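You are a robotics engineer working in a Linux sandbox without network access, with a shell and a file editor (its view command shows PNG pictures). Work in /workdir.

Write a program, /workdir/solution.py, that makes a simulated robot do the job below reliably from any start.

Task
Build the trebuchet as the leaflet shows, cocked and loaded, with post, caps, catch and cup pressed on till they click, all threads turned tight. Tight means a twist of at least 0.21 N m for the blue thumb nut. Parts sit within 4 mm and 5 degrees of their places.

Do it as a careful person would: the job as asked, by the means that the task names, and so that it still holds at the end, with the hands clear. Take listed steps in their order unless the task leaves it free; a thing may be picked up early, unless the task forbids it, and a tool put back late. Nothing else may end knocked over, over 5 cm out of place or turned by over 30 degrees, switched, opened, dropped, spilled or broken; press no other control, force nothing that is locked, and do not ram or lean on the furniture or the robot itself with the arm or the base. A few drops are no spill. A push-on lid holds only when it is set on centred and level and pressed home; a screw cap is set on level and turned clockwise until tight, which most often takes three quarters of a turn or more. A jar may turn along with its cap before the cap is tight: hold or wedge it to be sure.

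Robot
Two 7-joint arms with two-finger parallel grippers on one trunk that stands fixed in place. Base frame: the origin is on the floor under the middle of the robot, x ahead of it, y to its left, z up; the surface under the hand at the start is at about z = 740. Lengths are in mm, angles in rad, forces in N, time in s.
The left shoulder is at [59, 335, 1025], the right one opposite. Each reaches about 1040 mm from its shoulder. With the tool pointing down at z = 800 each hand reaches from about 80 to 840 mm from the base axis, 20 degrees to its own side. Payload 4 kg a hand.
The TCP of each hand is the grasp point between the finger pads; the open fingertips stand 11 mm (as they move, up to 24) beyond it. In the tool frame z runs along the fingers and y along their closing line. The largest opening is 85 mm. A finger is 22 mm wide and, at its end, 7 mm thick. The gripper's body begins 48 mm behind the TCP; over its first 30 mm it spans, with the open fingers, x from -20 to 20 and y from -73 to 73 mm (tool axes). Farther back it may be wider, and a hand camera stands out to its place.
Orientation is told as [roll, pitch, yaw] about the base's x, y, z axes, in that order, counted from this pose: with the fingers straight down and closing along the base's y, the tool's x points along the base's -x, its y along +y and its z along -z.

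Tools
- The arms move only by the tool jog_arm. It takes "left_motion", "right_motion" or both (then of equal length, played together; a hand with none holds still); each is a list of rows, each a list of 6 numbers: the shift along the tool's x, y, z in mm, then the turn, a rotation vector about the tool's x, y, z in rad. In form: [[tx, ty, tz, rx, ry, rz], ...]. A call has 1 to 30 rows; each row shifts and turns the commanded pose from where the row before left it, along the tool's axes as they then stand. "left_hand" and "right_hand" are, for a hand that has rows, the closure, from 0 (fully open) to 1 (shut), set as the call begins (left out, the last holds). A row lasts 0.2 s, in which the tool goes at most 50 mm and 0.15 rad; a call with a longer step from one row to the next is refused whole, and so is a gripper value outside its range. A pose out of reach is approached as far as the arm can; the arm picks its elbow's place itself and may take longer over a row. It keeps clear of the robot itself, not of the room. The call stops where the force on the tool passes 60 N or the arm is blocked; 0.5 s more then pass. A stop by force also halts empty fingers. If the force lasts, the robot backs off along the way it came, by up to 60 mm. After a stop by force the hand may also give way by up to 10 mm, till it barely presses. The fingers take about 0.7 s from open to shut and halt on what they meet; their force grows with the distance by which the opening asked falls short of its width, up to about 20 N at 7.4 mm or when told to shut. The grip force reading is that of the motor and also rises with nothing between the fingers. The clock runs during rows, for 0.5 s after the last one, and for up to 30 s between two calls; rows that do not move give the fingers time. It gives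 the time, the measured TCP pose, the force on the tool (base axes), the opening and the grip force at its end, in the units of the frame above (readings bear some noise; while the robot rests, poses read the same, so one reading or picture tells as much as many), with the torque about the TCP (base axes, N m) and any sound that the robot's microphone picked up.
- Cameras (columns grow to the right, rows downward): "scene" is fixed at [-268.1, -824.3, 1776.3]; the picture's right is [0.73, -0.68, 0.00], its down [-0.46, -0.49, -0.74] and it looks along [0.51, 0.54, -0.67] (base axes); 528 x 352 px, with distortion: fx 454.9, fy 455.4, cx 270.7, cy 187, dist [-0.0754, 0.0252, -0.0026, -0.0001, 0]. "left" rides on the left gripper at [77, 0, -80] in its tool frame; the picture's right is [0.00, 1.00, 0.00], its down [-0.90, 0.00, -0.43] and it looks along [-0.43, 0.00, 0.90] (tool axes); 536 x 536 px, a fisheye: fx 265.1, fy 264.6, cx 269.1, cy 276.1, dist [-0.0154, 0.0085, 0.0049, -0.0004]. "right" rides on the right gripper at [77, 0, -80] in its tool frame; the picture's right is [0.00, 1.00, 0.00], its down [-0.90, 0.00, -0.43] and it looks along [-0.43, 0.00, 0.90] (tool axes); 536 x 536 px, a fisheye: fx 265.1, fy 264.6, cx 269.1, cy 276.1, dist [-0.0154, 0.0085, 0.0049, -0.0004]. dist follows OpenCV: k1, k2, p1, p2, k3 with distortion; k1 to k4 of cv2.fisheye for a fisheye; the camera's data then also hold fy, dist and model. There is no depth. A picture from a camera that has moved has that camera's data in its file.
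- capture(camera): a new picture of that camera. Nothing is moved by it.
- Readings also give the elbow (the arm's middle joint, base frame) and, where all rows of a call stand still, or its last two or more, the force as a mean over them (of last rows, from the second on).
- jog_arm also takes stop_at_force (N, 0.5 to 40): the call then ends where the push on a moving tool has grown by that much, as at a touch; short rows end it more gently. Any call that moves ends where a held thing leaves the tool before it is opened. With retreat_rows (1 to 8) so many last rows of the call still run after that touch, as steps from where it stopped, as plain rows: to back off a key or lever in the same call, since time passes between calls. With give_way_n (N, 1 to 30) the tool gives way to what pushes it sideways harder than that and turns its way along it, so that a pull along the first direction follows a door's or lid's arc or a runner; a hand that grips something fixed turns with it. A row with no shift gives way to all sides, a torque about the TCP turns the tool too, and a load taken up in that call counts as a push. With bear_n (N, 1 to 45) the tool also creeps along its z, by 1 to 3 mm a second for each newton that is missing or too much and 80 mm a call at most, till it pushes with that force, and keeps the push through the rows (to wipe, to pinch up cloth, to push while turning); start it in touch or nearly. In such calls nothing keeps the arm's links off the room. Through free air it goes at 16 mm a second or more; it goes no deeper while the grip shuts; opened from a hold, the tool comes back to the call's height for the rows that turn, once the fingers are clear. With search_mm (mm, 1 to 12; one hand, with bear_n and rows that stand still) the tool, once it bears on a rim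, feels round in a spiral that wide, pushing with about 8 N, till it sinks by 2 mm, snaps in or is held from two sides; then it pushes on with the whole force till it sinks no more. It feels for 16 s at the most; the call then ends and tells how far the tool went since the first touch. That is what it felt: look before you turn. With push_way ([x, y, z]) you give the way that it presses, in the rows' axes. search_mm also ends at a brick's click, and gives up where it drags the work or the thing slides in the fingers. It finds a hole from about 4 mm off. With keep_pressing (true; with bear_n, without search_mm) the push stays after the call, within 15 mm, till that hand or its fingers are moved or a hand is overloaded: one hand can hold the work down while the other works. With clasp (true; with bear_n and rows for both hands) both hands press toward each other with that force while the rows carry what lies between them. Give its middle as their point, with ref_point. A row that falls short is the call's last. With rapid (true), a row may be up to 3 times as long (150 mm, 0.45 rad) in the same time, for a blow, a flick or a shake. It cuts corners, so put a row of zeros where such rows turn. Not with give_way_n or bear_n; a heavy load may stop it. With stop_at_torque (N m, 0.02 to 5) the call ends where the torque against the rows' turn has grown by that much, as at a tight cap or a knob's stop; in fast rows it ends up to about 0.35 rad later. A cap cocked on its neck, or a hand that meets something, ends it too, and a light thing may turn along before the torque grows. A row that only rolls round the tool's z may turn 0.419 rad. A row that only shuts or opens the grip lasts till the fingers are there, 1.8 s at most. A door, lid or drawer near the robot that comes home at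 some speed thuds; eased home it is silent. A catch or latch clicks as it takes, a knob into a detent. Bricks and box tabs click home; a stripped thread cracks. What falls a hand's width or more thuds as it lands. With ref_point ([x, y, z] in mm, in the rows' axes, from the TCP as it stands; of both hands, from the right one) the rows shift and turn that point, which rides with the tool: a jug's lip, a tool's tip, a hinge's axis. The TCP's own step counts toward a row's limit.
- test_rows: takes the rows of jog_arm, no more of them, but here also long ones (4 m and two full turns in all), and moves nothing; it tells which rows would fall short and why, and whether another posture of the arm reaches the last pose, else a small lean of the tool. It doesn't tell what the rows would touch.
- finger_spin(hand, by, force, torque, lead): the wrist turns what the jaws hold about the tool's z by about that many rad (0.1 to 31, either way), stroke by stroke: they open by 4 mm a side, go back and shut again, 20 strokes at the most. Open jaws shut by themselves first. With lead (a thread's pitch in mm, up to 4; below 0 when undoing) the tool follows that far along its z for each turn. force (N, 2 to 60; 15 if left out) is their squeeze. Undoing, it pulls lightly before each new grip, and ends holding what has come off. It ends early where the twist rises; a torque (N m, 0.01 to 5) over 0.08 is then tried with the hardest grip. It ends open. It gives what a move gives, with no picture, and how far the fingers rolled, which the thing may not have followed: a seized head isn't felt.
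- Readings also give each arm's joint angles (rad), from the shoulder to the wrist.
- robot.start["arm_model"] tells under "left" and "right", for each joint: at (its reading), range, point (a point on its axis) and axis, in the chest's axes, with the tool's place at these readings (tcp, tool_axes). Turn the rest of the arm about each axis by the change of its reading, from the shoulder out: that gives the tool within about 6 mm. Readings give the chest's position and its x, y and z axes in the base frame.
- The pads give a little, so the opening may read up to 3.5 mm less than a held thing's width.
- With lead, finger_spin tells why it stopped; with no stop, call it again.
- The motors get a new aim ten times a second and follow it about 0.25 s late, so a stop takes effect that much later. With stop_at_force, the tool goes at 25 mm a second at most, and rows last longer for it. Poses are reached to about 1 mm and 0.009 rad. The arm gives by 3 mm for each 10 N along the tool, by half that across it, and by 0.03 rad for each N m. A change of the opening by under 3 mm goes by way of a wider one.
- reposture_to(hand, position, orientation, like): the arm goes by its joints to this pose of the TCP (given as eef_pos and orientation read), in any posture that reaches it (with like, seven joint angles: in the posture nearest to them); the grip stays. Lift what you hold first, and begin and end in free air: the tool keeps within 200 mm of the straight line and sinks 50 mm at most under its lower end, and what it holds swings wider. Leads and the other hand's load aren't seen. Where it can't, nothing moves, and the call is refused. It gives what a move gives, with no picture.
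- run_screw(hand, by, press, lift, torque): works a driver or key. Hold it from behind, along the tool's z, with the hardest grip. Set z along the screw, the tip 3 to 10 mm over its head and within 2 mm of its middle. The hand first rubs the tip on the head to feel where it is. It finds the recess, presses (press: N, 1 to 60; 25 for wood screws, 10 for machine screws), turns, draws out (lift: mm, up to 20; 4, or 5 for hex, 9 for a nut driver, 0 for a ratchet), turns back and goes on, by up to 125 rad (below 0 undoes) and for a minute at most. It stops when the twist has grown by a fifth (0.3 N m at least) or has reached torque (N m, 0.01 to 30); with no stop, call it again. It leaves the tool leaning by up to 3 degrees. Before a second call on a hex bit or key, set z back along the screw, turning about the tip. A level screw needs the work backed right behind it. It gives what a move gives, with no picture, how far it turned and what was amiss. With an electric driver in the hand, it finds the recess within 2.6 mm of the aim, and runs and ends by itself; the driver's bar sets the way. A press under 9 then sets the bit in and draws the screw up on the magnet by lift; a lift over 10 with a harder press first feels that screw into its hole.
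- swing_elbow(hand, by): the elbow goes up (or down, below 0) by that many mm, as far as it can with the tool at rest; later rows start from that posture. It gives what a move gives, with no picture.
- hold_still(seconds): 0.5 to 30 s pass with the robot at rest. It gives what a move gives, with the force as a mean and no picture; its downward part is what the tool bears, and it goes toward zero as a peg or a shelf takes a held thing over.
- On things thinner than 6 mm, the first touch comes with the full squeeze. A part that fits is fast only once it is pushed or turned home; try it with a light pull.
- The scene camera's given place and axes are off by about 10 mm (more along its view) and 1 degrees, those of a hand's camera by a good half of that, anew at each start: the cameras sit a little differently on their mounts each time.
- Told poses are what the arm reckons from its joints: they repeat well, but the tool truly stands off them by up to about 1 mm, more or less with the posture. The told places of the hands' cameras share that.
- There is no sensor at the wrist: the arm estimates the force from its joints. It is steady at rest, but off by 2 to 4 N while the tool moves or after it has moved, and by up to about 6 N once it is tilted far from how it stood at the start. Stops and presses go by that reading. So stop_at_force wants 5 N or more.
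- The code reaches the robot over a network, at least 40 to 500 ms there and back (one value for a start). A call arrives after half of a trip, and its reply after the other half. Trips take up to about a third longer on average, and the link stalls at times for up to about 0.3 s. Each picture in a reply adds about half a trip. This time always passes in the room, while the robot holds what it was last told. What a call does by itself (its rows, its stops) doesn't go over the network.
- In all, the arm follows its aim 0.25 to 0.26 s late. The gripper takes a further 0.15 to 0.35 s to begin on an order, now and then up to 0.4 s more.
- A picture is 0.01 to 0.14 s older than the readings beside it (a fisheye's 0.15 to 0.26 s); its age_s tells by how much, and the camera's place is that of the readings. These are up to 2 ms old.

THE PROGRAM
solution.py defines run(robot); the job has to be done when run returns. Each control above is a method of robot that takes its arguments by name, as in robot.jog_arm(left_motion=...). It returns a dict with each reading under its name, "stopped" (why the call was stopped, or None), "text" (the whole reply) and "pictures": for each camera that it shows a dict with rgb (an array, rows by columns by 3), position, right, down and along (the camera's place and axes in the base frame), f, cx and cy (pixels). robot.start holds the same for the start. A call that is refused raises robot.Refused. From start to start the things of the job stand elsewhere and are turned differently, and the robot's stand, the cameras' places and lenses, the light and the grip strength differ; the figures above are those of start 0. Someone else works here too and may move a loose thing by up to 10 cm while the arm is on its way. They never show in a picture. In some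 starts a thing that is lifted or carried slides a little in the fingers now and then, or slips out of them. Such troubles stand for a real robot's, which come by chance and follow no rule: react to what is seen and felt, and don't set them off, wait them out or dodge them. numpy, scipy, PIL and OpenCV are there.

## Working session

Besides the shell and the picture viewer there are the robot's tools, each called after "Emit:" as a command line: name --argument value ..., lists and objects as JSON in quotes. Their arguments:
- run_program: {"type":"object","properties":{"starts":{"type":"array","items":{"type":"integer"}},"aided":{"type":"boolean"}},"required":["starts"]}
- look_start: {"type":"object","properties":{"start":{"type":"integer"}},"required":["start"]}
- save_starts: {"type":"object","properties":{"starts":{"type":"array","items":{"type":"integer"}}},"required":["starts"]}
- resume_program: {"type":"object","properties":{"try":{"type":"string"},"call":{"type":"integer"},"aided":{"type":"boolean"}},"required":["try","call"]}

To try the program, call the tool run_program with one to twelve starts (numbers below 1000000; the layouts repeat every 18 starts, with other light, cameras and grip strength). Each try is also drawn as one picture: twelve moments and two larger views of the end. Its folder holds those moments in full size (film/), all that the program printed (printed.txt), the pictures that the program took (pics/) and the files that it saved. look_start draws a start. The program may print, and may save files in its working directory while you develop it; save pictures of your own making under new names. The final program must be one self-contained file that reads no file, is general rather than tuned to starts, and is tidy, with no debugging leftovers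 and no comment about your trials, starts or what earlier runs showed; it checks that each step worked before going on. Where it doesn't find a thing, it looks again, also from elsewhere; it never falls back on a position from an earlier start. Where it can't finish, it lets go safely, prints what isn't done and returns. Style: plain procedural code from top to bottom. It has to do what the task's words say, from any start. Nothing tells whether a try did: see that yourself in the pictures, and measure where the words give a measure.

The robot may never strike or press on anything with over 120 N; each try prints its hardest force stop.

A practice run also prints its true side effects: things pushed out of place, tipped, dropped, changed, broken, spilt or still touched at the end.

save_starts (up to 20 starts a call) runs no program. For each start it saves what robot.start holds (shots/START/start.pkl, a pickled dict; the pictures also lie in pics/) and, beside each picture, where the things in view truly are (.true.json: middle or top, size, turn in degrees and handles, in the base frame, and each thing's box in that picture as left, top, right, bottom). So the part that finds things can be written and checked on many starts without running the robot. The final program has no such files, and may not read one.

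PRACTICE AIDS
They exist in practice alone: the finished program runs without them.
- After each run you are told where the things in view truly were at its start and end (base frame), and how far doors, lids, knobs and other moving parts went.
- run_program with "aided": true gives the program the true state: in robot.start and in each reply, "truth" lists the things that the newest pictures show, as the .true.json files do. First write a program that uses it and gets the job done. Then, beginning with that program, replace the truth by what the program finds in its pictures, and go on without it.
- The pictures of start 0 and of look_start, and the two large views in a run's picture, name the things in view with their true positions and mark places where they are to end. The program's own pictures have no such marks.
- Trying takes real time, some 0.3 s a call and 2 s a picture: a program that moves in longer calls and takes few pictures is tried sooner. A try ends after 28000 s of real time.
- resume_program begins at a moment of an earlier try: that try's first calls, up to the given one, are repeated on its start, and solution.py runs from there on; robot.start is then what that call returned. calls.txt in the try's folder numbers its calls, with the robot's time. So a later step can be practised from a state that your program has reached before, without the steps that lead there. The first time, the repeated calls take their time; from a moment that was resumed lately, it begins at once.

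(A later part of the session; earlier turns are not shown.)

Emit:
run_program --starts '[100,101,102,103,104,105,106,107,108,109,110,111]' --aided true

```text
start 100: the program ran to its end; ended at 699 s after 345 calls; force stops 0; side effects: tb catch on the floor; picture: runs/035_start100/film.png
truly, at the start (base frame, mm): trebuchet base middle [566.0, -73.0, 759.0], turned -92.0 degrees; ballast block middle [769.0, -446.0, 755.0], turned -105.0 degrees; ballast block middle [525.0, -306.0, 755.0], turned -86.0 degrees; tower frame middle [588.0, 259.0, 830.0], turned -87.0 degrees; tower frame middle [658.0, 262.0, 830.0], turned -87.0 degrees; cross tie middle [496.0, 171.0, 744.0], turned 116.0 degrees; cross tie middle [428.0, 138.0, 744.0], turned -95.0 degrees; throwing arm middle [702.0, -53.0, 779.0], turned -90.0 degrees; counterweight disc middle [415.0, -68.0, 744.0], turned -61.0 degrees; counterweight disc middle [486.0, -394.0, 744.0], turned -51.0 degrees; counterweight disc middle [710.0, -236.0, 744.0], turned -103.0 degrees; contest ball middle [634.0, -463.0, 766.0], turned -177.0 degrees; bearing cap middle [734.0, 359.0, 747.0], turned 122.0 degrees; bearing cap middle [521.0, 413.0, 747.0], turned -157.0 degrees; catch post middle [722.0, 181.0, 817.0], turned 27.0 degrees; arm catch middle [454.0, 2.0, 754.0], turned -28.0 degrees
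truly, at the end (base frame, mm): trebuchet base middle [566.0, -72.0, 759.0], turned -92.0 degrees; ballast block middle [572.0, 74.0, 770.0], turned -92.0 degrees; ballast block middle [560.0, -219.0, 770.0], turned 87.0 degrees; tower frame middle [603.0, -24.0, 835.0], turned 88.0 degrees; tower frame middle [533.0, -21.0, 835.0], turned -92.0 degrees; cross tie middle [566.0, -74.0, 789.0], turned -2.0 degrees; cross tie middle [570.0, 28.0, 789.0], turned -3.0 degrees; throwing arm middle [565.0, -87.0, 928.0], turned -93.0 degrees; counterweight disc middle [415.0, -68.0, 744.0], turned -61.0 degrees; counterweight disc middle [486.0, -394.0, 744.0], turned -51.0 degrees; counterweight disc middle [710.0, -236.0, 744.0], turned -103.0 degrees; contest ball middle [634.0, -463.0, 766.0], turned -177.0 degrees; bearing cap middle [734.0, 359.0, 747.0], turned 122.0 degrees; bearing cap middle [521.0, 413.0, 747.0], turned -157.0 degrees; catch post middle [562.0, -167.0, 832.0], turned 87.0 degrees; arm catch middle [287.0, 176.0, 10.0], turned 22.0 degrees
DROPTEST tie dropped ok 83
DROPTEST catch dropped FAILED 167
Not done: catch, cap, cap, disc, disc, disc, nut, cup, ball
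real 1171 cpu 118 sim 699.3 looks 77

start 101: the program ran to its end; ended at 1943 s after 804 calls; force stops 0; side effects: none; picture: runs/035_start101/film.png
truly, at the start (base frame, mm): trebuchet base middle [507.0, 0.0, 759.0], turned -90.0 degrees; ballast block middle [437.0, -358.0, 755.0], turned 118.0 degrees; ballast block middle [346.0, -18.0, 755.0], turned 1.0 degrees; tower frame middle [554.0, 344.0, 830.0], turned -90.0 degrees; tower frame middle [624.0, 344.0, 830.0], turned -90.0 degrees; cross tie middle [408.0, 268.0, 744.0], turned 166.0 degrees; cross tie middle [440.0, 352.0, 744.0], turned 87.0 degrees; throwing arm middle [637.0, 77.0, 778.0], turned 91.0 degrees; counterweight disc middle [539.0, -413.0, 744.0], turned 105.0 degrees; counterweight disc middle [542.0, -232.0, 744.0], turned -7.0 degrees; counterweight disc middle [626.0, -158.0, 744.0], turned -123.0 degrees; contest ball middle [699.0, -266.0, 766.0], turned -156.0 degrees; bearing cap middle [392.0, 77.0, 747.0], turned 163.0 degrees; bearing cap middle [731.0, 299.0, 747.0], turned 3.0 degrees; catch post middle [362.0, 124.0, 817.0], turned -3.0 degrees; arm catch middle [367.0, 346.0, 754.0], turned -152.0 degrees
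truly, at the end (base frame, mm): trebuchet base middle [507.0, 0.0, 759.0], turned -90.0 degrees; ballast block middle [506.0, -146.0, 770.0], turned -91.0 degrees; ballast block middle [507.0, 147.0, 770.0], turned -90.0 degrees; tower frame middle [542.0, 50.0, 835.0], turned 90.0 degrees; tower frame middle [472.0, 50.0, 835.0], turned -90.0 degrees; cross tie middle [506.0, -1.0, 789.0], turned 180.0 degrees; cross tie middle [507.0, 101.0, 789.0], turned 180.0 degrees; throwing arm middle [507.0, -15.0, 928.0], turned -90.0 degrees; counterweight disc middle [506.0, 115.0, 917.0], turned 160.0 degrees; counterweight disc middle [506.0, 115.0, 935.0], turned -58.0 degrees; counterweight disc middle [506.0, 114.0, 926.0], turned 12.0 degrees; contest ball middle [508.0, -150.0, 954.0], turned 23.0 degrees; bearing cap middle [542.0, 50.0, 913.0], turned 89.0 degrees; bearing cap middle [472.0, 50.0, 913.0], turned 90.0 degrees; catch post middle [506.0, -95.0, 832.0], turned 90.0 degrees; arm catch middle [506.0, -95.0, 914.0], turned -90.0 degrees
DROPTEST tower dropped ok 112
DROPTEST tie dropped ok 213
DROPTEST cap dropped ok 108
DROPTEST nut dropped ok 336
The trebuchet is built.
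real 2818 cpu 184 sim 1943.0 looks 148

start 102: the program ran to its end; ended at 1552 s after 730 calls; force stops 0; side effects: none; picture: runs/035_start102/film.png
truly, at the start (base frame, mm): trebuchet base middle [520.0, -41.0, 759.0], turned -91.0 degrees; ballast block middle [435.0, -426.0, 755.0], turned -84.0 degrees; ballast block middle [700.0, -390.0, 755.0], turned -150.0 degrees; tower frame middle [525.0, 323.0, 830.0], turned -91.0 degrees; tower frame middle [595.0, 322.0, 830.0], turned -91.0 degrees; cross tie middle [426.0, 293.0, 744.0], turned 38.0 degrees; cross tie middle [392.0, 205.0, 744.0], turned -136.0 degrees; throwing arm middle [656.0, -66.0, 779.0], turned -89.0 degrees; counterweight disc middle [523.0, -405.0, 744.0], turned 99.0 degrees; counterweight disc middle [587.0, -456.0, 744.0], turned 71.0 degrees; counterweight disc middle [456.0, -302.0, 744.0], turned -118.0 degrees; contest ball middle [396.0, -147.0, 766.0], turned -47.0 degrees; bearing cap middle [409.0, 125.0, 747.0], turned 119.0 degrees; bearing cap middle [732.0, 295.0, 747.0], turned 109.0 degrees; catch post middle [427.0, 356.0, 817.0], turned -118.0 degrees; arm catch middle [385.0, -26.0, 754.0], turned 148.0 degrees
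truly, at the end (base frame, mm): trebuchet base middle [520.0, -41.0, 759.0], turned -91.0 degrees; ballast block middle [523.0, 105.0, 770.0], turned -91.0 degrees; ballast block middle [517.0, -188.0, 770.0], turned -91.0 degrees; tower frame middle [485.0, 9.0, 835.0], turned -91.0 degrees; tower frame middle [556.0, 8.0, 835.0], turned -91.0 degrees; cross tie middle [522.0, 59.0, 789.0], turned 179.0 degrees; cross tie middle [520.0, -42.0, 789.0], turned -1.0 degrees; throwing arm middle [519.0, -56.0, 928.0], turned -90.0 degrees; counterweight disc middle [519.0, 74.0, 935.0], turned -71.0 degrees; counterweight disc middle [520.0, 73.0, 926.0], turned -94.0 degrees; counterweight disc middle [520.0, 74.0, 917.0], turned -178.0 degrees; contest ball middle [518.0, -191.0, 954.0], turned -138.0 degrees; bearing cap middle [485.0, 9.0, 913.0], turned -91.0 degrees; bearing cap middle [556.0, 8.0, 913.0], turned 89.0 degrees; catch post middle [518.0, -136.0, 832.0], turned -91.0 degrees; arm catch middle [518.0, -136.0, 914.0], turned 89.0 degrees
DROPTEST tie dropped ok 198
DROPTEST catch dropped ok 79
DROPTEST cap dropped ok 82
DROPTEST nut dropped ok 420
The trebuchet is built.
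real 2494 cpu 189 sim 1552.2 looks 148

start 103: the program ran to its end; ended at 1240 s after 481 calls; force stops 0; side effects: none; picture: runs/035_start103/film.png
truly, at the start (base frame, mm): trebuchet base middle [566.0, 16.0, 759.0], turned -92.0 degrees; ballast block middle [390.0, -342.0, 755.0], turned -45.0 degrees; ballast block middle [455.0, 6.0, 755.0], turned 164.0 degrees; tower frame middle [605.0, 332.0, 830.0], turned -90.0 degrees; tower frame middle [675.0, 332.0, 830.0], turned -90.0 degrees; cross tie middle [478.0, 396.0, 744.0], turned 53.0 degrees; cross tie middle [433.0, 250.0, 744.0], turned -29.0 degrees; throwing arm middle [706.0, 38.0, 779.0], turned 88.0 degrees; counterweight disc middle [403.0, -203.0, 744.0], turned 154.0 degrees; counterweight disc middle [478.0, -393.0, 744.0], turned -25.0 degrees; counterweight disc middle [449.0, -74.0, 744.0], turned -15.0 degrees; contest ball middle [488.0, -231.0, 766.0], turned 92.0 degrees; bearing cap middle [795.0, 279.0, 747.0], turned -172.0 degrees; bearing cap middle [520.0, 254.0, 747.0], turned 45.0 degrees; catch post middle [755.0, 239.0, 817.0], turned 102.0 degrees; arm catch middle [397.0, 25.0, 754.0], turned -104.0 degrees
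truly, at the end (base frame, mm): trebuchet base middle [566.0, 16.0, 759.0], turned -92.0 degrees; ballast block middle [560.0, -130.0, 770.0], turned 88.0 degrees; ballast block middle [572.0, 162.0, 770.0], turned -92.0 degrees; tower frame middle [603.0, 64.0, 835.0], turned -92.0 degrees; tower frame middle [533.0, 67.0, 835.0], turned -92.0 degrees; cross tie middle [569.0, 116.0, 789.0], turned 178.0 degrees; cross tie middle [566.0, 15.0, 789.0], turned 178.0 degrees; throwing arm middle [566.0, 0.0, 928.0], turned -92.0 degrees; counterweight disc middle [571.0, 131.0, 917.0], turned 32.0 degrees; counterweight disc middle [571.0, 130.0, 926.0], turned -15.0 degrees; counterweight disc middle [570.0, 75.0, 759.0], turned -145.0 degrees; contest ball middle [561.0, -135.0, 954.0], turned -97.0 degrees; bearing cap middle [533.0, 67.0, 913.0], turned 88.0 degrees; bearing cap middle [603.0, 64.0, 913.0], turned 88.0 degrees; catch post middle [562.0, -79.0, 832.0], turned 88.0 degrees; arm catch middle [562.0, -79.0, 914.0], turned 88.0 degrees
DROPTEST tower dropped ok 113
DROPTEST ball dropped ok 103
The trebuchet is built.
real 2043 cpu 115 sim 1239.9 looks 94

start 104: the program ran to its end; ended at 485 s after 207 calls; force stops 0; side effects: none; picture: runs/035_start104/film.png
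truly, at the start (base frame, mm): trebuchet base middle [616.0, 10.0, 759.0], turned -89.0 degrees; ballast block middle [595.0, -213.0, 755.0], turned 126.0 degrees; ballast block middle [482.0, -242.0, 755.0], turned 0.0 degrees; tower frame middle [577.0, 361.0, 830.0], turned -82.0 degrees; tower frame middle [646.0, 370.0, 830.0], turned -82.0 degrees; cross tie middle [691.0, 514.0, 744.0], turned -25.0 degrees; cross tie middle [480.0, 338.0, 744.0], turned 56.0 degrees; throwing arm middle [752.0, 47.0, 779.0], turned -90.0 degrees; counterweight disc middle [754.0, -161.0, 744.0], turned 72.0 degrees; counterweight disc middle [744.0, -350.0, 744.0], turned -134.0 degrees; counterweight disc middle [504.0, 56.0, 744.0], turned 19.0 degrees; contest ball middle [747.0, -259.0, 766.0], turned 162.0 degrees; bearing cap middle [495.0, 164.0, 747.0], turned 153.0 degrees; bearing cap middle [871.0, 411.0, 747.0], turned 159.0 degrees; catch post middle [467.0, 112.0, 817.0], turned -124.0 degrees; arm catch middle [734.0, 347.0, 754.0], turned -114.0 degrees
truly, at the end (base frame, mm): trebuchet base middle [616.0, 11.0, 759.0], turned -89.0 degrees; ballast block middle [615.0, 158.0, 770.0], turned 91.0 degrees; ballast block middle [616.0, -136.0, 770.0], turned 91.0 degrees; tower frame middle [621.0, 228.0, 829.0], turned -87.0 degrees; tower frame middle [650.0, 61.0, 835.0], turned -89.0 degrees; cross tie middle [691.0, 514.0, 744.0], turned -25.0 degrees; cross tie middle [480.0, 338.0, 744.0], turned 56.0 degrees; throwing arm middle [752.0, 47.0, 779.0], turned -90.0 degrees; counterweight disc middle [754.0, -161.0, 744.0], turned 72.0 degrees; counterweight disc middle [744.0, -350.0, 744.0], turned -134.0 degrees; counterweight disc middle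 [504.0, 56.0, 744.0], turned 19.0 degrees; contest ball middle [747.0, -259.0, 766.0], turned 162.0 degrees; bearing cap middle [495.0, 164.0, 747.0], turned 153.0 degrees; bearing cap middle [871.0, 411.0, 747.0], turned 159.0 degrees; catch post middle [467.0, 112.0, 817.0], turned -124.0 degrees; arm catch middle [734.0, 347.0, 754.0], turned -114.0 degrees
DROPTEST tower dropped ok 203
DROPTEST tower dropped FAILED 51
Not done: tower, tie, tie, post, arm, catch, cap, cap, disc, disc, disc, nut, cup, ball
real 806 cpu 129 sim 485.1 looks 52

start 105: the program ran to its end; ended at 1128 s after 472 calls; force stops 0; side effects: none; picture: runs/035_start105/film.png
truly, at the start (base frame, mm): trebuchet base middle [611.0, -82.0, 759.0], turned -89.0 degrees; ballast block middle [797.0, -451.0, 755.0], turned 173.0 degrees; ballast block middle [520.0, -444.0, 755.0], turned -152.0 degrees; tower frame middle [591.0, 278.0, 830.0], turned -80.0 degrees; tower frame middle [660.0, 290.0, 830.0], turned -80.0 degrees; cross tie middle [502.0, 381.0, 744.0], turned 109.0 degrees; cross tie middle [483.0, 107.0, 744.0], turned 121.0 degrees; throwing arm middle [747.0, -45.0, 779.0], turned -88.0 degrees; counterweight disc middle [772.0, -293.0, 744.0], turned 143.0 degrees; counterweight disc middle [590.0, -328.0, 744.0], turned -131.0 degrees; counterweight disc middle [666.0, -303.0, 744.0], turned 13.0 degrees; contest ball middle [508.0, -298.0, 766.0], turned -93.0 degrees; bearing cap middle [439.0, 346.0, 747.0], turned 179.0 degrees; bearing cap middle [460.0, 191.0, 747.0], turned -105.0 degrees; catch post middle [623.0, 124.0, 817.0], turned 85.0 degrees; arm catch middle [440.0, 262.0, 754.0], turned 145.0 degrees
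truly, at the end (base frame, mm): trebuchet base middle [611.0, -82.0, 759.0], turned -89.0 degrees; ballast block middle [609.0, 65.0, 770.0], turned -89.0 degrees; ballast block middle [612.0, -228.0, 770.0], turned 91.0 degrees; tower frame middle [645.0, -32.0, 835.0], turned 91.0 degrees; tower frame middle [575.0, -33.0, 835.0], turned -89.0 degrees; cross tie middle [611.0, -83.0, 789.0], turned 1.0 degrees; cross tie middle [610.0, 19.0, 789.0], turned 1.0 degrees; throwing arm middle [611.0, -98.0, 928.0], turned -89.0 degrees; counterweight disc middle [609.0, 32.0, 935.0], turned 157.0 degrees; counterweight disc middle [610.0, 32.0, 917.0], turned 108.0 degrees; counterweight disc middle [609.0, 32.0, 926.0], turned -106.0 degrees; contest ball middle [613.0, -233.0, 954.0], turned 86.0 degrees; bearing cap middle [645.0, -32.0, 913.0], turned -89.0 degrees; bearing cap middle [575.0, -33.0, 913.0], turned 91.0 degrees; catch post middle [612.0, -177.0, 832.0], turned 90.0 degrees; arm catch middle [612.0, -177.0, 914.0], turned 91.0 degrees
The trebuchet is built.
real 2010 cpu 98 sim 1127.9 looks 92

start 106: the program ran to its end; ended at 1397 s after 639 calls; force stops 0; side effects: none; picture: runs/035_start106/film.png
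truly, at the start (base frame, mm): trebuchet base middle [567.0, -43.0, 759.0], turned -92.0 degrees; ballast block middle [527.0, -349.0, 755.0], turned 14.0 degrees; ballast block middle [461.0, -397.0, 755.0], turned -59.0 degrees; tower frame middle [567.0, 281.0, 830.0], turned -69.0 degrees; tower frame middle [632.0, 306.0, 830.0], turned -69.0 degrees; cross tie middle [432.0, -32.0, 744.0], turned -47.0 degrees; cross tie middle [411.0, 98.0, 744.0], turned 45.0 degrees; throwing arm middle [702.0, -53.0, 779.0], turned -90.0 degrees; counterweight disc middle [524.0, -470.0, 744.0], turned -162.0 degrees; counterweight disc middle [797.0, -452.0, 744.0], turned 103.0 degrees; counterweight disc middle [413.0, -483.0, 744.0], turned -37.0 degrees; contest ball middle [415.0, -148.0, 766.0], turned 137.0 degrees; bearing cap middle [432.0, 246.0, 747.0], turned 106.0 degrees; bearing cap middle [806.0, 273.0, 747.0], turned -155.0 degrees; catch post middle [685.0, 134.0, 817.0], turned -6.0 degrees; arm catch middle [441.0, 402.0, 754.0], turned -30.0 degrees
truly, at the end (base frame, mm): trebuchet base middle [567.0, -42.0, 759.0], turned -92.0 degrees; ballast block middle [561.0, -188.0, 770.0], turned 88.0 degrees; ballast block middle [573.0, 104.0, 770.0], turned 88.0 degrees; tower frame middle [604.0, 7.0, 835.0], turned -92.0 degrees; tower frame middle [534.0, 9.0, 835.0], turned -92.0 degrees; cross tie middle [566.0, -43.0, 789.0], turned 178.0 degrees; cross tie middle [570.0, 59.0, 789.0], turned 178.0 degrees; throwing arm middle [566.0, -57.0, 928.0], turned -92.0 degrees; counterweight disc middle [570.0, 72.0, 917.0], turned -43.0 degrees; counterweight disc middle [570.0, 73.0, 935.0], turned 175.0 degrees; counterweight disc middle [570.0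, 72.0, 926.0], turned 113.0 degrees; contest ball middle [561.0, -192.0, 954.0], turned 180.0 degrees; bearing cap middle [604.0, 7.0, 913.0], turned -92.0 degrees; bearing cap middle [533.0, 9.0, 913.0], turned 87.0 degrees; catch post middle [563.0, -137.0, 832.0], turned 88.0 degrees; arm catch middle [563.0, -137.0, 914.0], turned -92.0 degrees
DROPTEST catch dropped ok 245
DROPTEST disc dropped ok 169
The trebuchet is built.
real 2281 cpu 143 sim 1397.1 looks 126

start 107: the program ran to its end; ended at 1485 s after 631 calls; force stops 0; side effects: none; picture: runs/035_start107/film.png
truly, at the start (base frame, mm): trebuchet base middle [598.0, -49.0, 759.0], turned -88.0 degrees; ballast block middle [531.0, -397.0, 755.0], turned 145.0 degrees; ballast block middle [547.0, -482.0, 755.0], turned 155.0 degrees; tower frame middle [657.0, 275.0, 830.0], turned -90.0 degrees; tower frame middle [727.0, 275.0, 830.0], turned -90.0 degrees; cross tie middle [467.0, -73.0, 744.0], turned 132.0 degrees; cross tie middle [494.0, 230.0, 744.0], turned -106.0 degrees; throwing arm middle [734.0, -82.0, 779.0], turned -89.0 degrees; counterweight disc middle [735.0, -273.0, 744.0], turned 25.0 degrees; counterweight disc middle [579.0, -300.0, 744.0], turned 92.0 degrees; counterweight disc middle [464.0, -384.0, 744.0], turned 166.0 degrees; contest ball middle [445.0, -292.0, 766.0], turned -34.0 degrees; bearing cap middle [763.0, 423.0, 747.0], turned 58.0 degrees; bearing cap middle [804.0, 229.0, 747.0], turned 72.0 degrees; catch post middle [709.0, 136.0, 817.0], turned -150.0 degrees; arm catch middle [437.0, 323.0, 754.0], turned -35.0 degrees
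truly, at the end (base frame, mm): trebuchet base middle [573.0, -91.0, 759.0], turned -89.0 degrees; ballast block middle [577.0, -238.0, 770.0], turned 91.0 degrees; ballast block middle [569.0, 56.0, 770.0], turned 91.0 degrees; tower frame middle [536.0, -42.0, 835.0], turned -89.0 degrees; tower frame middle [606.0, -40.0, 835.0], turned -89.0 degrees; cross tie middle [572.0, -93.0, 789.0], turned 1.0 degrees; cross tie middle [570.0, 9.0, 789.0], turned -179.0 degrees; throwing arm middle [573.0, -107.0, 928.0], turned -88.0 degrees; counterweight disc middle [570.0, 24.0, 926.0], turned -34.0 degrees; counterweight disc middle [575.0, -31.0, 915.0], turned -43.0 degrees; counterweight disc middle [570.0, 24.0, 917.0], turned 4.0 degrees; contest ball middle [577.0, -242.0, 954.0], turned 140.0 degrees; bearing cap middle [606.0, -40.0, 913.0], turned 91.0 degrees; bearing cap middle [537.0, -42.0, 913.0], turned 92.0 degrees; catch post middle [575.0, -186.0, 832.0], turned -89.0 degrees; arm catch middle [575.0, -186.0, 914.0], turned 92.0 degrees
DROPTEST disc dropped ok 47
DROPTEST nut dropped ok 318
The trebuchet is built.
real 2374 cpu 191 sim 1485.0 looks 125

start 108: the program ran to its end; ended at 809 s after 377 calls; force stops 0; side effects: none; picture: runs/035_start108/film.png
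truly, at the start (base frame, mm): trebuchet base middle [470.0, -32.0, 759.0], turned -89.0 degrees; ballast block middle [547.0, -247.0, 755.0], turned 70.0 degrees; ballast block middle [349.0, -327.0, 755.0], turned -5.0 degrees; tower frame middle [527.0, 295.0, 830.0], turned -103.0 degrees; tower frame middle [595.0, 280.0, 830.0], turned -103.0 degrees; cross tie middle [337.0, 399.0, 744.0], turned 8.0 degrees; cross tie middle [308.0, 237.0, 744.0], turned -74.0 degrees; throwing arm middle [602.0, -53.0, 779.0], turned -90.0 degrees; counterweight disc middle [333.0, -478.0, 744.0], turned 98.0 degrees; counterweight disc middle [370.0, -398.0, 744.0], turned -68.0 degrees; counterweight disc middle [372.0, -244.0, 744.0], turned 93.0 degrees; contest ball middle [466.0, -377.0, 766.0], turned -111.0 degrees; bearing cap middle [578.0, 421.0, 747.0], turned -17.0 degrees; bearing cap middle [315.0, 55.0, 747.0], turned -85.0 degrees; catch post middle [336.0, 329.0, 817.0], turned 159.0 degrees; arm catch middle [400.0, 260.0, 754.0], turned 10.0 degrees
truly, at the end (base frame, mm): trebuchet base middle [470.0, -32.0, 759.0], turned -89.0 degrees; ballast block middle [472.0, -178.0, 770.0], turned 91.0 degrees; ballast block middle [468.0, 115.0, 770.0], turned 91.0 degrees; tower frame middle [504.0, 18.0, 835.0], turned -89.0 degrees; tower frame middle [521.0, 298.0, 770.0], turned -103.0 degrees; cross tie middle [337.0, 399.0, 744.0], turned 8.0 degrees; cross tie middle [308.0, 237.0, 744.0], turned -74.0 degrees; throwing arm middle [602.0, -53.0, 779.0], turned -90.0 degrees; counterweight disc middle [333.0, -478.0, 744.0], turned 98.0 degrees; counterweight disc middle [370.0, -398.0, 744.0], turned -68.0 degrees; counterweight disc middle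 [372.0, -244.0, 744.0], turned 93.0 degrees; contest ball middle [466.0, -377.0, 766.0], turned -111.0 degrees; bearing cap middle [578.0, 421.0, 747.0], turned -17.0 degrees; bearing cap middle [315.0, 55.0, 747.0], turned -85.0 degrees; catch post middle [336.0, 329.0, 817.0], turned 159.0 degrees; arm catch middle [400.0, 260.0, 754.0], turned 10.0 degrees
DROPTEST block dropped ok 94
DROPTEST tower dropped FAILED 520
Not done: tower, tie, tie, post, arm, catch, cap, cap, disc, disc, disc, nut, cup, ball
real 1393 cpu 272 sim 809.0 looks 95

start 109: the program ran to its end; ended at 781 s after 347 calls; force stops 0; side effects: tb post on the floor; picture: runs/035_start109/film.png
truly, at the start (base frame, mm): trebuchet base middle [557.0, -50.0, 759.0], turned -90.0 degrees; ballast block middle [446.0, -51.0, 755.0], turned 100.0 degrees; ballast block middle [426.0, -387.0, 755.0], turned -11.0 degrees; tower frame middle [574.0, 298.0, 830.0], turned -90.0 degrees; tower frame middle [644.0, 298.0, 830.0], turned -90.0 degrees; cross tie middle [484.0, 227.0, 744.0], turned -143.0 degrees; cross tie middle [438.0, 100.0, 744.0], turned -84.0 degrees; throwing arm middle [699.0, -9.0, 779.0], turned -88.0 degrees; counterweight disc middle [722.0, -350.0, 744.0], turned -97.0 degrees; counterweight disc middle [420.0, -171.0, 744.0], turned -1.0 degrees; counterweight disc middle [448.0, -271.0, 744.0], turned 116.0 degrees; contest ball middle [589.0, -413.0, 766.0], turned -51.0 degrees; bearing cap middle [476.0, 344.0, 747.0], turned -167.0 degrees; bearing cap middle [736.0, 169.0, 747.0], turned 29.0 degrees; catch post middle [441.0, 8.0, 817.0], turned 76.0 degrees; arm catch middle [533.0, 423.0, 754.0], turned -172.0 degrees
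truly, at the end (base frame, mm): trebuchet base middle [557.0, -49.0, 759.0], turned -90.0 degrees; ballast block middle [557.0, 97.0, 770.0], turned 3.0 degrees; ballast block middle [557.0, -196.0, 770.0], turned 90.0 degrees; tower frame middle [592.0, -101.0, 798.0], turned 90.0 degrees; tower frame middle [600.0, -3.0, 835.0], turned 88.0 degrees; cross tie middle [484.0, 227.0, 744.0], turned -143.0 degrees; cross tie middle [438.0, 100.0, 744.0], turned -84.0 degrees; throwing arm middle [699.0, -9.0, 779.0], turned -88.0 degrees; counterweight disc middle [722.0, -350.0, 744.0], turned -97.0 degrees; counterweight disc middle [420.0, -171.0, 744.0], turned -1.0 degrees; counterweight disc middle [448.0, -271.0, 744.0], turned 116.0 degrees; contest ball middle [589.0, -413.0, 766.0], turned -51.0 degrees; bearing cap middle [476.0, 344.0, 747.0], turned -167.0 degrees; bearing cap middle [736.0, 169.0, 747.0], turned 29.0 degrees; catch post middle [293.0, -249.0, 12.0], turned 66.0 degrees; arm catch middle [533.0, 423.0, 754.0], turned -172.0 degrees
DROPTEST block dropped ok 92
DROPTEST tower dropped FAILED 523
Not done: tower, tower, tie, tie, post, arm, catch, cap, cap, disc, disc, disc, nut, cup, ball
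real 1352 cpu 180 sim 781.3 looks 77

start 110: the program ran to its end; ended at 1193 s after 489 calls; force stops 0; side effects: none; picture: runs/035_start110/film.png
truly, at the start (base frame, mm): trebuchet base middle [564.0, -58.0, 759.0], turned -91.0 degrees; ballast block middle [525.0, -438.0, 755.0], turned -12.0 degrees; ballast block middle [474.0, -296.0, 755.0], turned 112.0 degrees; tower frame middle [581.0, 272.0, 830.0], turned -97.0 degrees; tower frame middle [650.0, 264.0, 830.0], turned -97.0 degrees; cross tie middle [510.0, 425.0, 744.0], turned -7.0 degrees; cross tie middle [388.0, 254.0, 744.0], turned 124.0 degrees; throwing arm middle [708.0, -53.0, 779.0], turned -89.0 degrees; counterweight disc middle [431.0, -31.0, 744.0], turned -22.0 degrees; counterweight disc middle [708.0, -300.0, 744.0], turned 159.0 degrees; counterweight disc middle [573.0, -365.0, 744.0], turned 148.0 degrees; contest ball middle [414.0, -115.0, 766.0], turned 163.0 degrees; bearing cap middle [492.0, 255.0, 747.0], turned 141.0 degrees; bearing cap middle [799.0, 216.0, 747.0], turned 41.0 degrees; catch post middle [752.0, 348.0, 817.0], turned 98.0 degrees; arm catch middle [446.0, 132.0, 754.0], turned -112.0 degrees
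truly, at the end (base frame, mm): trebuchet base middle [564.0, -57.0, 759.0], turned -91.0 degrees; ballast block middle [568.0, 89.0, 770.0], turned -91.0 degrees; ballast block middle [561.0, -204.0, 770.0], turned -91.0 degrees; tower frame middle [530.0, -7.0, 835.0], turned -91.0 degrees; tower frame middle [600.0, -8.0, 835.0], turned -91.0 degrees; cross tie middle [566.0, 44.0, 789.0], turned 179.0 degrees; cross tie middle [564.0, -58.0, 789.0], turned -1.0 degrees; throwing arm middle [565.0, -72.0, 928.0], turned -91.0 degrees; counterweight disc middle [568.0, 57.0, 917.0], turned 173.0 degrees; counterweight disc middle [567.0, 58.0, 935.0], turned 99.0 degrees; counterweight disc middle [568.0, 58.0, 926.0], turned -63.0 degrees; contest ball middle [562.0, -207.0, 954.0], turned 72.0 degrees; bearing cap middle [600.0, -8.0, 913.0], turned -92.0 degrees; bearing cap middle [530.0, -6.0, 913.0], turned 88.0 degrees; catch post middle [562.0, -152.0, 832.0], turned 90.0 degrees; arm catch middle [562.0, -152.0, 914.0], turned 89.0 degrees
DROPTEST catch dropped ok 101
DROPTEST cup dropped ok 101
The trebuchet is built.
real 2059 cpu 95 sim 1193.1 looks 94

start 111: the program ran to its end; ended at 1884 s after 917 calls; force stops 0; side effects: none; picture: runs/035_start111/film.png
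truly, at the start (base frame, mm): trebuchet base middle [595.0, 8.0, 759.0], turned -86.0 degrees; ballast block middle [768.0, -166.0, 755.0], turned 36.0 degrees; ballast block middle [437.0, -362.0, 755.0], turned -151.0 degrees; tower frame middle [675.0, 363.0, 830.0], turned -75.0 degrees; tower frame middle [742.0, 381.0, 830.0], turned -75.0 degrees; cross tie middle [472.0, 281.0, 744.0], turned 51.0 degrees; cross tie middle [590.0, 404.0, 744.0], turned 89.0 degrees; throwing arm middle [745.0, 50.0, 779.0], turned -91.0 degrees; counterweight disc middle [476.0, -61.0, 744.0], turned 92.0 degrees; counterweight disc middle [613.0, -253.0, 744.0], turned -65.0 degrees; counterweight disc middle [788.0, -285.0, 744.0], turned -21.0 degrees; contest ball middle [710.0, -347.0, 766.0], turned 81.0 degrees; bearing cap middle [473.0, 387.0, 747.0], turned 110.0 degrees; bearing cap middle [445.0, 184.0, 747.0], turned -9.0 degrees; catch post middle [476.0, 84.0, 817.0], turned -39.0 degrees; arm catch middle [452.0, 4.0, 754.0], turned 18.0 degrees
truly, at the end (base frame, mm): trebuchet base middle [595.0, 8.0, 759.0], turned -87.0 degrees; ballast block middle [604.0, -138.0, 770.0], turned 93.0 degrees; ballast block middle [436.0, -364.0, 755.0], turned -148.0 degrees; tower frame middle [627.0, 60.0, 835.0], turned -86.0 degrees; tower frame middle [557.0, 55.0, 835.0], turned 94.0 degrees; cross tie middle [588.0, 109.0, 789.0], turned -176.0 degrees; cross tie middle [595.0, 6.0, 789.0], turned 4.0 degrees; throwing arm middle [596.0, -7.0, 928.0], turned -86.0 degrees; counterweight disc middle [588.0, 122.0, 917.0], turned -23.0 degrees; counterweight disc middle [587.0, 122.0, 935.0], turned -34.0 degrees; contest ball middle [606.0, -142.0, 954.0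], turned 76.0 degrees; bearing cap middle [557.0, 55.0, 913.0], turned 94.0 degrees; bearing cap middle [627.0, 60.0, 913.0], turned 93.0 degrees; catch post middle [601.0, -87.0, 832.0], turned -86.0 degrees; arm catch middle [601.0, -87.0, 914.0], turned -86.0 degrees; blue thumb nut middle [597.0, 35.0, 917.0], turned 141.0 degrees
DROPTEST block  FAILED 524
DROPTEST tower dropped ok 95
DROPTEST cap dropped ok 101
DROPTEST nut dropped FAILED 383
DROPTEST cup dropped ok 85
DROPTEST ball dropped ok 108
The trebuchet is built.
real 2555 cpu 254 sim 1883.8 looks 215
```

```bash
cd /workdir; cat tools/pr.sh; grep -n "TAKE disc" runs/035_start103/log.txt; awk '/TAKE disc/{c++} c>=3' runs/035_start103/log.txt | head -50 | cut -c1-220
```

```text
#!/bin/bash
# pr.sh [run dir pattern] : compact print
d=$(ls -d /workdir/runs/*${1}* | tail -1); sed 's/  */ /g; s/\[ /[/g; s/ \]/]/g; s/-0\. /0 /g; s/\. / /g; s/\.\]/]/g' $(ls $d/log.txt 2>/dev/null || echo $d/printed.txt) | cut -c1-${2:-170}
136:[674s c307 v63] TAKE disc left cost2.4 w39.5 tips[0.  0.  1.8] [ 403.4 -202.6  764.5] y180 t0.0 
144:[720s c328 v67] TAKE disc left cost2.4 w39.5 tips[0.  0.  1.8] [448.4 -73.7 764.6] y180 t0.0 
154:[766s c348 v71] TAKE disc right cost3.5 w39.5 tips[-6.1  0.   4.8] [ 478.5 -392.8  766.8] y45 t15.0 
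[766s c348 v71] TAKE disc right cost3.5 w39.5 tips[-6.1  0.   4.8] [ 478.5 -392.8  766.8] y45 t15.0 
[779s c352 v72]   judge disc 1 1 q0.76 [ 477.9 -393.6  740. ] y-135 t0.0 err[-0.1 -0.6  0.5]
[784s c354 v72]   down free [-0.9 -0.3 -0.4] r0.3 F [0.4 1.  1.9]
[792s c359 v73]   taken 39.2 [-0.2  0.  -0.1]
[802s c363 v74]   inhand s0.72 [ 0.3  0.7 -0. ] [ 0.8 -0.4 -0. ] err[ 0.4 -1.1 -0.1]
[808s c365 v74]   down free [ 0.6  0.5 -3. ] r0.2 F [0.  1.  0.5]
[814s c370 v75]   judge disc 1 1 q0.49 [571.  130.9 930.7] y-122 t0.1 err[ 1.  -0.1  9.2]
[814s c370 v75] IS_SEATED True
[814s c370 v75] TAKE nut right cost1.7 w29.5 tips[-6.8  0.   4.7] [ 572.1 -281.7  767.7] y-30 t15.0 
[822s c373 v76]   judge nut 1 1 q0.72 [ 571.5 -281.2  740. ] y150 t0.0 
[827s c375 v76]   down free [ 0.4 -0.6  0.2] r0.3 F [-0.3  1.9  0.4]
[834s c380 v77]   taken 29.7 [ 0.2  0.  -0.2]
[842s c383 v78]   inhand s0.84 [-0.1  0.1 -0.3] [ 0.5 -0.   0.2] 
[847s c385 v78]   down free [0.4 0.2 0.1] r0.1 F [0.2 1.9 4.9]
[853s c390 v79]   judge nut 1 1 q0.82 [570.1 130.9 947.2] y-137 t0.0 
[853s c390 v79] IS_SEATED True
[868s c395 v80]   down free [-0.2 -0.1 -0.5] r0.1 F [0.2 0.6 1.8]
[929s c396 v80]    > finger_spin {'hand': 'left', 'by': 20.0, 'force': 20, 'lead': 1.25, 'torque': 0.25} fingers rolled: 14.661 | strokes: 6
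[990s c397 v80]    > finger_spin {'hand': 'left', 'by': 20.0, 'force': 20, 'lead': 1.25, 'torque': 0.25} fingers rolled: 12.566 | strokes: 5
[1056s c398 v80]    > finger_spin {'hand': 'left', 'by': 20.0, 'force': 20, 'lead': 1.25, 'torque': 0.25} fingers rolled: 10.105 | strokes: 6 | stopped: the twist at the wrist rose to the torque asked for
[1070s c399 v80]    > finger_spin {'hand': 'left', 'by': 3.0, 'force': 60, 'lead': 1.25, 'torque': 0.29} fingers rolled: 0.14 | strokes: 2 | stopped: the twist at the wrist rose to the torque asked for
[1081s c407 v81]   judge nut 1 1 q0.78 [571.  129.9 939.8] y-92 t0.1 
[1081s c407 v81] IS_SEATED True
[1081s c407 v81] TIGHTEN True
[1081s c407 v81] TAKE cup right cost0.0 w48.6 tips[0. 0. 6.] [ 731.  -271.1  767.4] y-90 t0.0 
[1098s c412 v82]   judge cup 1 1 q0.97 [ 731.  -271.1  740. ] y90 t0.0 
[1104s c414 v82]   down free [-0.  -0.3 -0.3] r0.0 F [ 0.7  0.6 -0.4]
[1111s c419 v83]   taken 48.3 [0.5 0.  0. ]
[1121s c423 v84]   inhand s0.88 [-0.4 -0.1  0.2] [ 0.5 -0.2 -0. ] 
[1126s c425 v84]    > jog_arm {'stop_at_force': 6} heard: snap
[1126s c425 v84]   down free [0.3 0.3 0.1] r0.1 F [-0.7 -0.4  2.9]
[1132s c430 v85]   judge cup 1 1 q0.98 [ 561.2 -135.4  909.3] y-92 t0.2 
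[1132s c430 v85] IS_SEATED True
[1132s c430 v85] TAKE ball right cost0.2 w51.5 tips[ 0.  0. 12.] [ 488.4 -231.6  772.7] y-75 t0.0 
[1143s c434 v86]   judge ball 1 1 q0.83 [ 488.5 -230.9  739.8] y105 t0.0 err[ 0.5  0.1 -0.2]
[1148s c436 v86]   down free [-0.   0.4 -0.5] r0.3 F [-0.8 -0.4  0.9]
[1156s c441 v87]   taken 51.6 [0.  0.  0.1]
[1158s c442 v87] DROP 0.29 [ 488.1 -230.4  903. ]
[1160s c443 v87]    > jog_arm {'right_hand': 0.3356807511737089} heard: thud
[1162s c444 v87] PUT False
[1186s c458 v90]   judge ball 3 3 q0.88 [ 489.4 -231.6  739.8] y7 t0.0 err[ 0.4 -0.6 -0.2] tilt3
[1186s c458 v90]   judge ball 3 3 q1.00 [ 489.5 -231.4  741.4] y7 t0.0 err[ 0.5 -0.4  1.4] tilt3
[1186s c458 v90] SEEK None
[1186s c458 v90] TAKE ball right cost0.2 w51.5 tips[ 0.  0. 12.] [ 489.5 -231.4  774.3] y-83 t0.0 
[1199s c462 v91]   judge ball 1 1 q1.00 [ 489.9 -231.7  741.4] y97 t0.0 err[ 0.9 -0.7  1.4] tilt3
[1205s c464 v91]   down free [-0.1  1.4  1. ] r0.3 F [ 1.1 -0.2 -1.6]
[1213s c469 v92]   taken 51.6 [-0.4  0.  -1.2]
[1223s c473 v93]   inhand s0.63 [-0.1  0.  -0. ] [0. 0. 0.] err[-0.2  0.4  1.9] tilt2
[1229s c475 v93]   down free [-0.5  1.   0.5] r0.2 F [0.2 0.2 2.4]
[1235s c480 v94]   judge ball 1 1 q0.82 [ 560.6 -135.3  928. ] y-92 t0.2 err[-0.4 -0.3  0. ] tilt2
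```

```bash
cd /workdir; awk '/TAKE disc/{c++} c>=1' runs/035_start107/log.txt | head -75 | cut -c1-220
```

```text
[945s c452 v94] TAKE disc right cost2.4 w39.5 tips[0.  0.  1.8] [ 464.5 -384.2  764.5] y-105 t0.0 
[957s c454 v94]    > reposture_to {'hand': 'left', 'position': [330, 450, 1060], 'orientation': [0, 0, 0.7], 'like': [-0.4, 0.1, 0, 1.8, 0, 1.3, 2.8]} 
[968s c458 v95]   judge disc 1 1 q0.81 [ 463.6 -384.7  740. ] y75 t0.0 err[-0.4 -0.7  0.5]
[972s c460 v95]   down free [-0.5  0.1 -0.6] r0.4 F [-0.1  0.8  0.3]
[978s c465 v96]   taken 39.9 [-0.2  0.   0.2]
[988s c469 v97]   inhand s0.63 [-0.4  0.4 -0.5] [0.6 0.1 0. ] err[1.  0.5 0. ]
[995s c471 v97]   down free [ 0.7 -0.1  0.6] r0.1 F [ 0.2 -1.5  2.8]
[1000s c476 v98]   judge disc 1 1 q0.72 [569.8  23.5 912.7] y-89 t0.1 err[0.8 0.5 0.2]
[1000s c476 v98] IS_SEATED True
[1000s c476 v98] TAKE disc right cost2.5 w39.5 tips[0.  0.  1.8] [ 736.4 -272.9  764.6] y150 t0.0 
[1006s c479 v99]   judge disc 1 1 q0.76 [ 735.5 -272.8  740. ] y-30 t0.0 err[0.5 0.2 0.5]
[1010s c481 v99]   down free [-0.1  0.4  0.1] r0.4 F [ 1.1 -1.1 -0.1]
[1016s c486 v100]   taken 39.5 [-0.   0.  -0.7]
[1023s c489 v101]   inhand s0.70 [-0.1 -0.2 -0. ] [-0.5 -0.1  0. ] err[0.5 0.3 0.6]
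[1029s c491 v101]   down free [-0.1 -0.1 -0. ] r0.4 F [0.9 0.2 2.9]
[1034s c496 v102]   seat [ 1.6 -0.9  0. ]
[1034s c496 v102]   judge disc 1 1 q0.68 [568.5  22.7 921.7] y-89 t0.0 err[-0.5  0.7  0.2]
[1034s c496 v102] IS_SEATED True
[1034s c496 v102] TAKE disc right cost3.7 w39.5 tips[-6.1  0.   4.2] [ 580.  -300.   766.8] y-105 t15.0 
[1045s c500 v103]   judge disc 1 1 q0.68 [ 578.9 -301.1  749. ] y-105 t0.0 err[-0.1 -1.1  0.5]
[1049s c502 v103]   down free [-0.6 -0.1  0. ] r0.3 F [ 0.3  0.4 -0.3]
[1056s c507 v104]   taken 38.8 [ 0.5  0.  -0.3]
[1067s c509 v104] DROP 0.8 [570.5 -48.6 989.4]
[1069s c511 v104] PUT False
[1075s c516 v105]   judge disc 1 1 q0.55 [563.9  23.  939.7] y-179 t0.0 err[-5.1 -0.   9.2]
[1081s c519 v106]   judge disc 2 1 q0.38 [569.1  22.8 939.7] y-179 t0.0 err[ 0.1 -0.2  9.2]
[1081s c519 v106]   judge disc 2 13 q0.35 [567.7  22.8 941.8] y-179 t5.6 err[-0.9 -0.3 11.3]
[1081s c519 v106] IS_SEATED True
[1081s c519 v106] DROPTEST disc dropped ok 47
[1081s c519 v106] TAKE nut right cost1.4 w29.5 tips[0.  0.  1.5] [ 686.3 -461.   765.3] y-90 t0.0 
[1089s c522 v107]   judge nut 1 1 q0.85 [ 685.7 -461.3  740. ] y90 t0.0 
[1093s c524 v107]   down free [-0.4  0.3  0. ] r0.3 F [-0.1 -2.2  0.5]
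[1099s c529 v108]   taken 30.1 [ 0.2  0.  -0.5]
[1104s c530 v108] DROP 0.52 [ 629.2 -224.7  938.1]
[1105s c531 v108]    > jog_arm {'right_hand': 0.5880281690140845} heard: thud
[1106s c532 v108] PUT False
[1129s c546 v111]   judge nut 3 18 q0.80 [ 620.  -187.   755.3] y0 t0.0 
[1129s c546 v111]   judge nut 3 18 q0.81 [ 619.8 -186.9  754.9] y-0 t1.0 
[1129s c546 v111] SEEK None
[1129s c546 v111] TAKE nut right cost4.2 w29.5 tips[-5.5  0.   4.2] [ 631.6 -187.   782.5] y0 t15.0 
[1143s c550 v112]   judge nut 1 1 q0.86 [ 620.3 -186.9  755.3] y-180 t0.0 
[1147s c552 v112]   down free [ 0.3  0.5 -0.9] r0.3 F [ 0.1 -1.3  0.6]
[1153s c557 v113]   taken 29.7 [0.3 0.  0.3]
[1165s c561 v114]   inhand s0.91 [-1.6  0.2  2.1] [-0.1 -0.2 -0.1] 
[1165s c561 v114]   seat [-0.3 -1.6 -0. ]
[1169s c563 v114]   down free [ 0.6  0.2 -1.3] r0.3 F [ 0.3 -0.9  3.7]
[1174s c568 v115]   seat [-1.5 -2.4 -0. ]
[1174s c568 v115]   judge nut 1 1 q0.78 [568.4  24.5 947.2] y1 t0.1 
[1174s c568 v115] IS_SEATED True
[1187s c573 v116]   down free [ 0.7 -0.3 -1. ] r0.2 F [0.2 1.6 1. ]
[1250s c574 v116]    > finger_spin {'hand': 'left', 'by': 20.0, 'force': 20, 'lead': 1.25, 'torque': 0.25} fingers rolled: 14.486 | strokes: 6
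[1309s c575 v116]    > finger_spin {'hand': 'left', 'by': 20.0, 'force': 20, 'lead': 1.25, 'torque': 0.25} fingers rolled: 12.741 | strokes: 5
[1375s c576 v116]    > finger_spin {'hand': 'left', 'by': 20.0, 'force': 20, 'lead': 1.25, 'torque': 0.25} fingers rolled: 10.105 | strokes: 6 | stopped: the twist at the wrist rose to the torque asked for
[1389s c577 v116]    > finger_spin {'hand': 'left', 'by': 3.0, 'force': 60, 'lead': 1.25, 'torque': 0.29} fingers rolled: 0.035 | strokes: 2 | stopped: the twist at the wrist rose to the torque asked for
[1399s c585 v117]   judge nut 1 1 q0.80 [569.9  23.5 939.8] y-89 t0.0 
[1399s c585 v117] IS_SEATED True
[1399s c585 v117] TIGHTEN True
[1399s c585 v117] DROPTEST nut dropped ok 318
[1399s c585 v117] TAKE cup right cost0.0 w48.6 tips[0. 0. 6.] [ 463.1 -457.1  767.4] y-90 t0.0 
[1415s c590 v118]   judge cup 1 1 q0.98 [ 462.7 -456.7  740. ] y90 t0.0 
[1419s c592 v118]   down free [-1.3  0.5 -0.8] r0.3 F [ 2.5 -0.9 -1.1]
[1425s c597 v119]   taken 48.3 [-0.3  0.   0.1]
[1434s c601 v120]   inhand s0.89 [-0.3 -0.1  0. ] [-1.5 -0.1  0. ] 
[1434s c601 v120]   seat [ 0.4  1.5 -0. ]
[1439s c603 v120]    > jog_arm {'stop_at_force': 6} heard: snap
[1439s c603 v120]   down free [-0.1  0.1  0.5] r0.1 F [1.1 1.2 4.6]
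[1444s c608 v121]   judge cup 1 1 q0.96 [ 577.6 -241.9  909.3] y-89 t0.3 
[1444s c608 v121] IS_SEATED True
[1444s c608 v121] TAKE ball right cost0.2 w51.5 tips[ 0.  0. 12.] [ 445.6 -292.1  772.7] y-82 t0.0 
[1453s c612 v122]   judge ball 1 1 q1.00 [ 445.8 -291.6  739.8] y98 t0.0 err[ 0.8  0.4 -0.2]
[1457s c614 v122]   down free [ 0.3 -0.6 -0.3] r0.5 F [0.7 0.  0.2]
[1464s c619 v123]   taken 51.4 [ 0.8  0.  -0.5]
[1472s c623 v124]   inhand s0.66 [0.1 0.3 0.1] [ 0.1 -0.  -0. ] err[ 1.1 -0.1 -0.7]
[1476s c625 v124]   down free [ 0.5  0.2 -1.2] r0.4 F [ 0.3 -0.7  0.2]
[1482s c630 v125]   judge ball 1 1 q0.78 [ 577.8 -241.6  928. ] y-89 t0.0 err[0.8 0.4 0. ]
```

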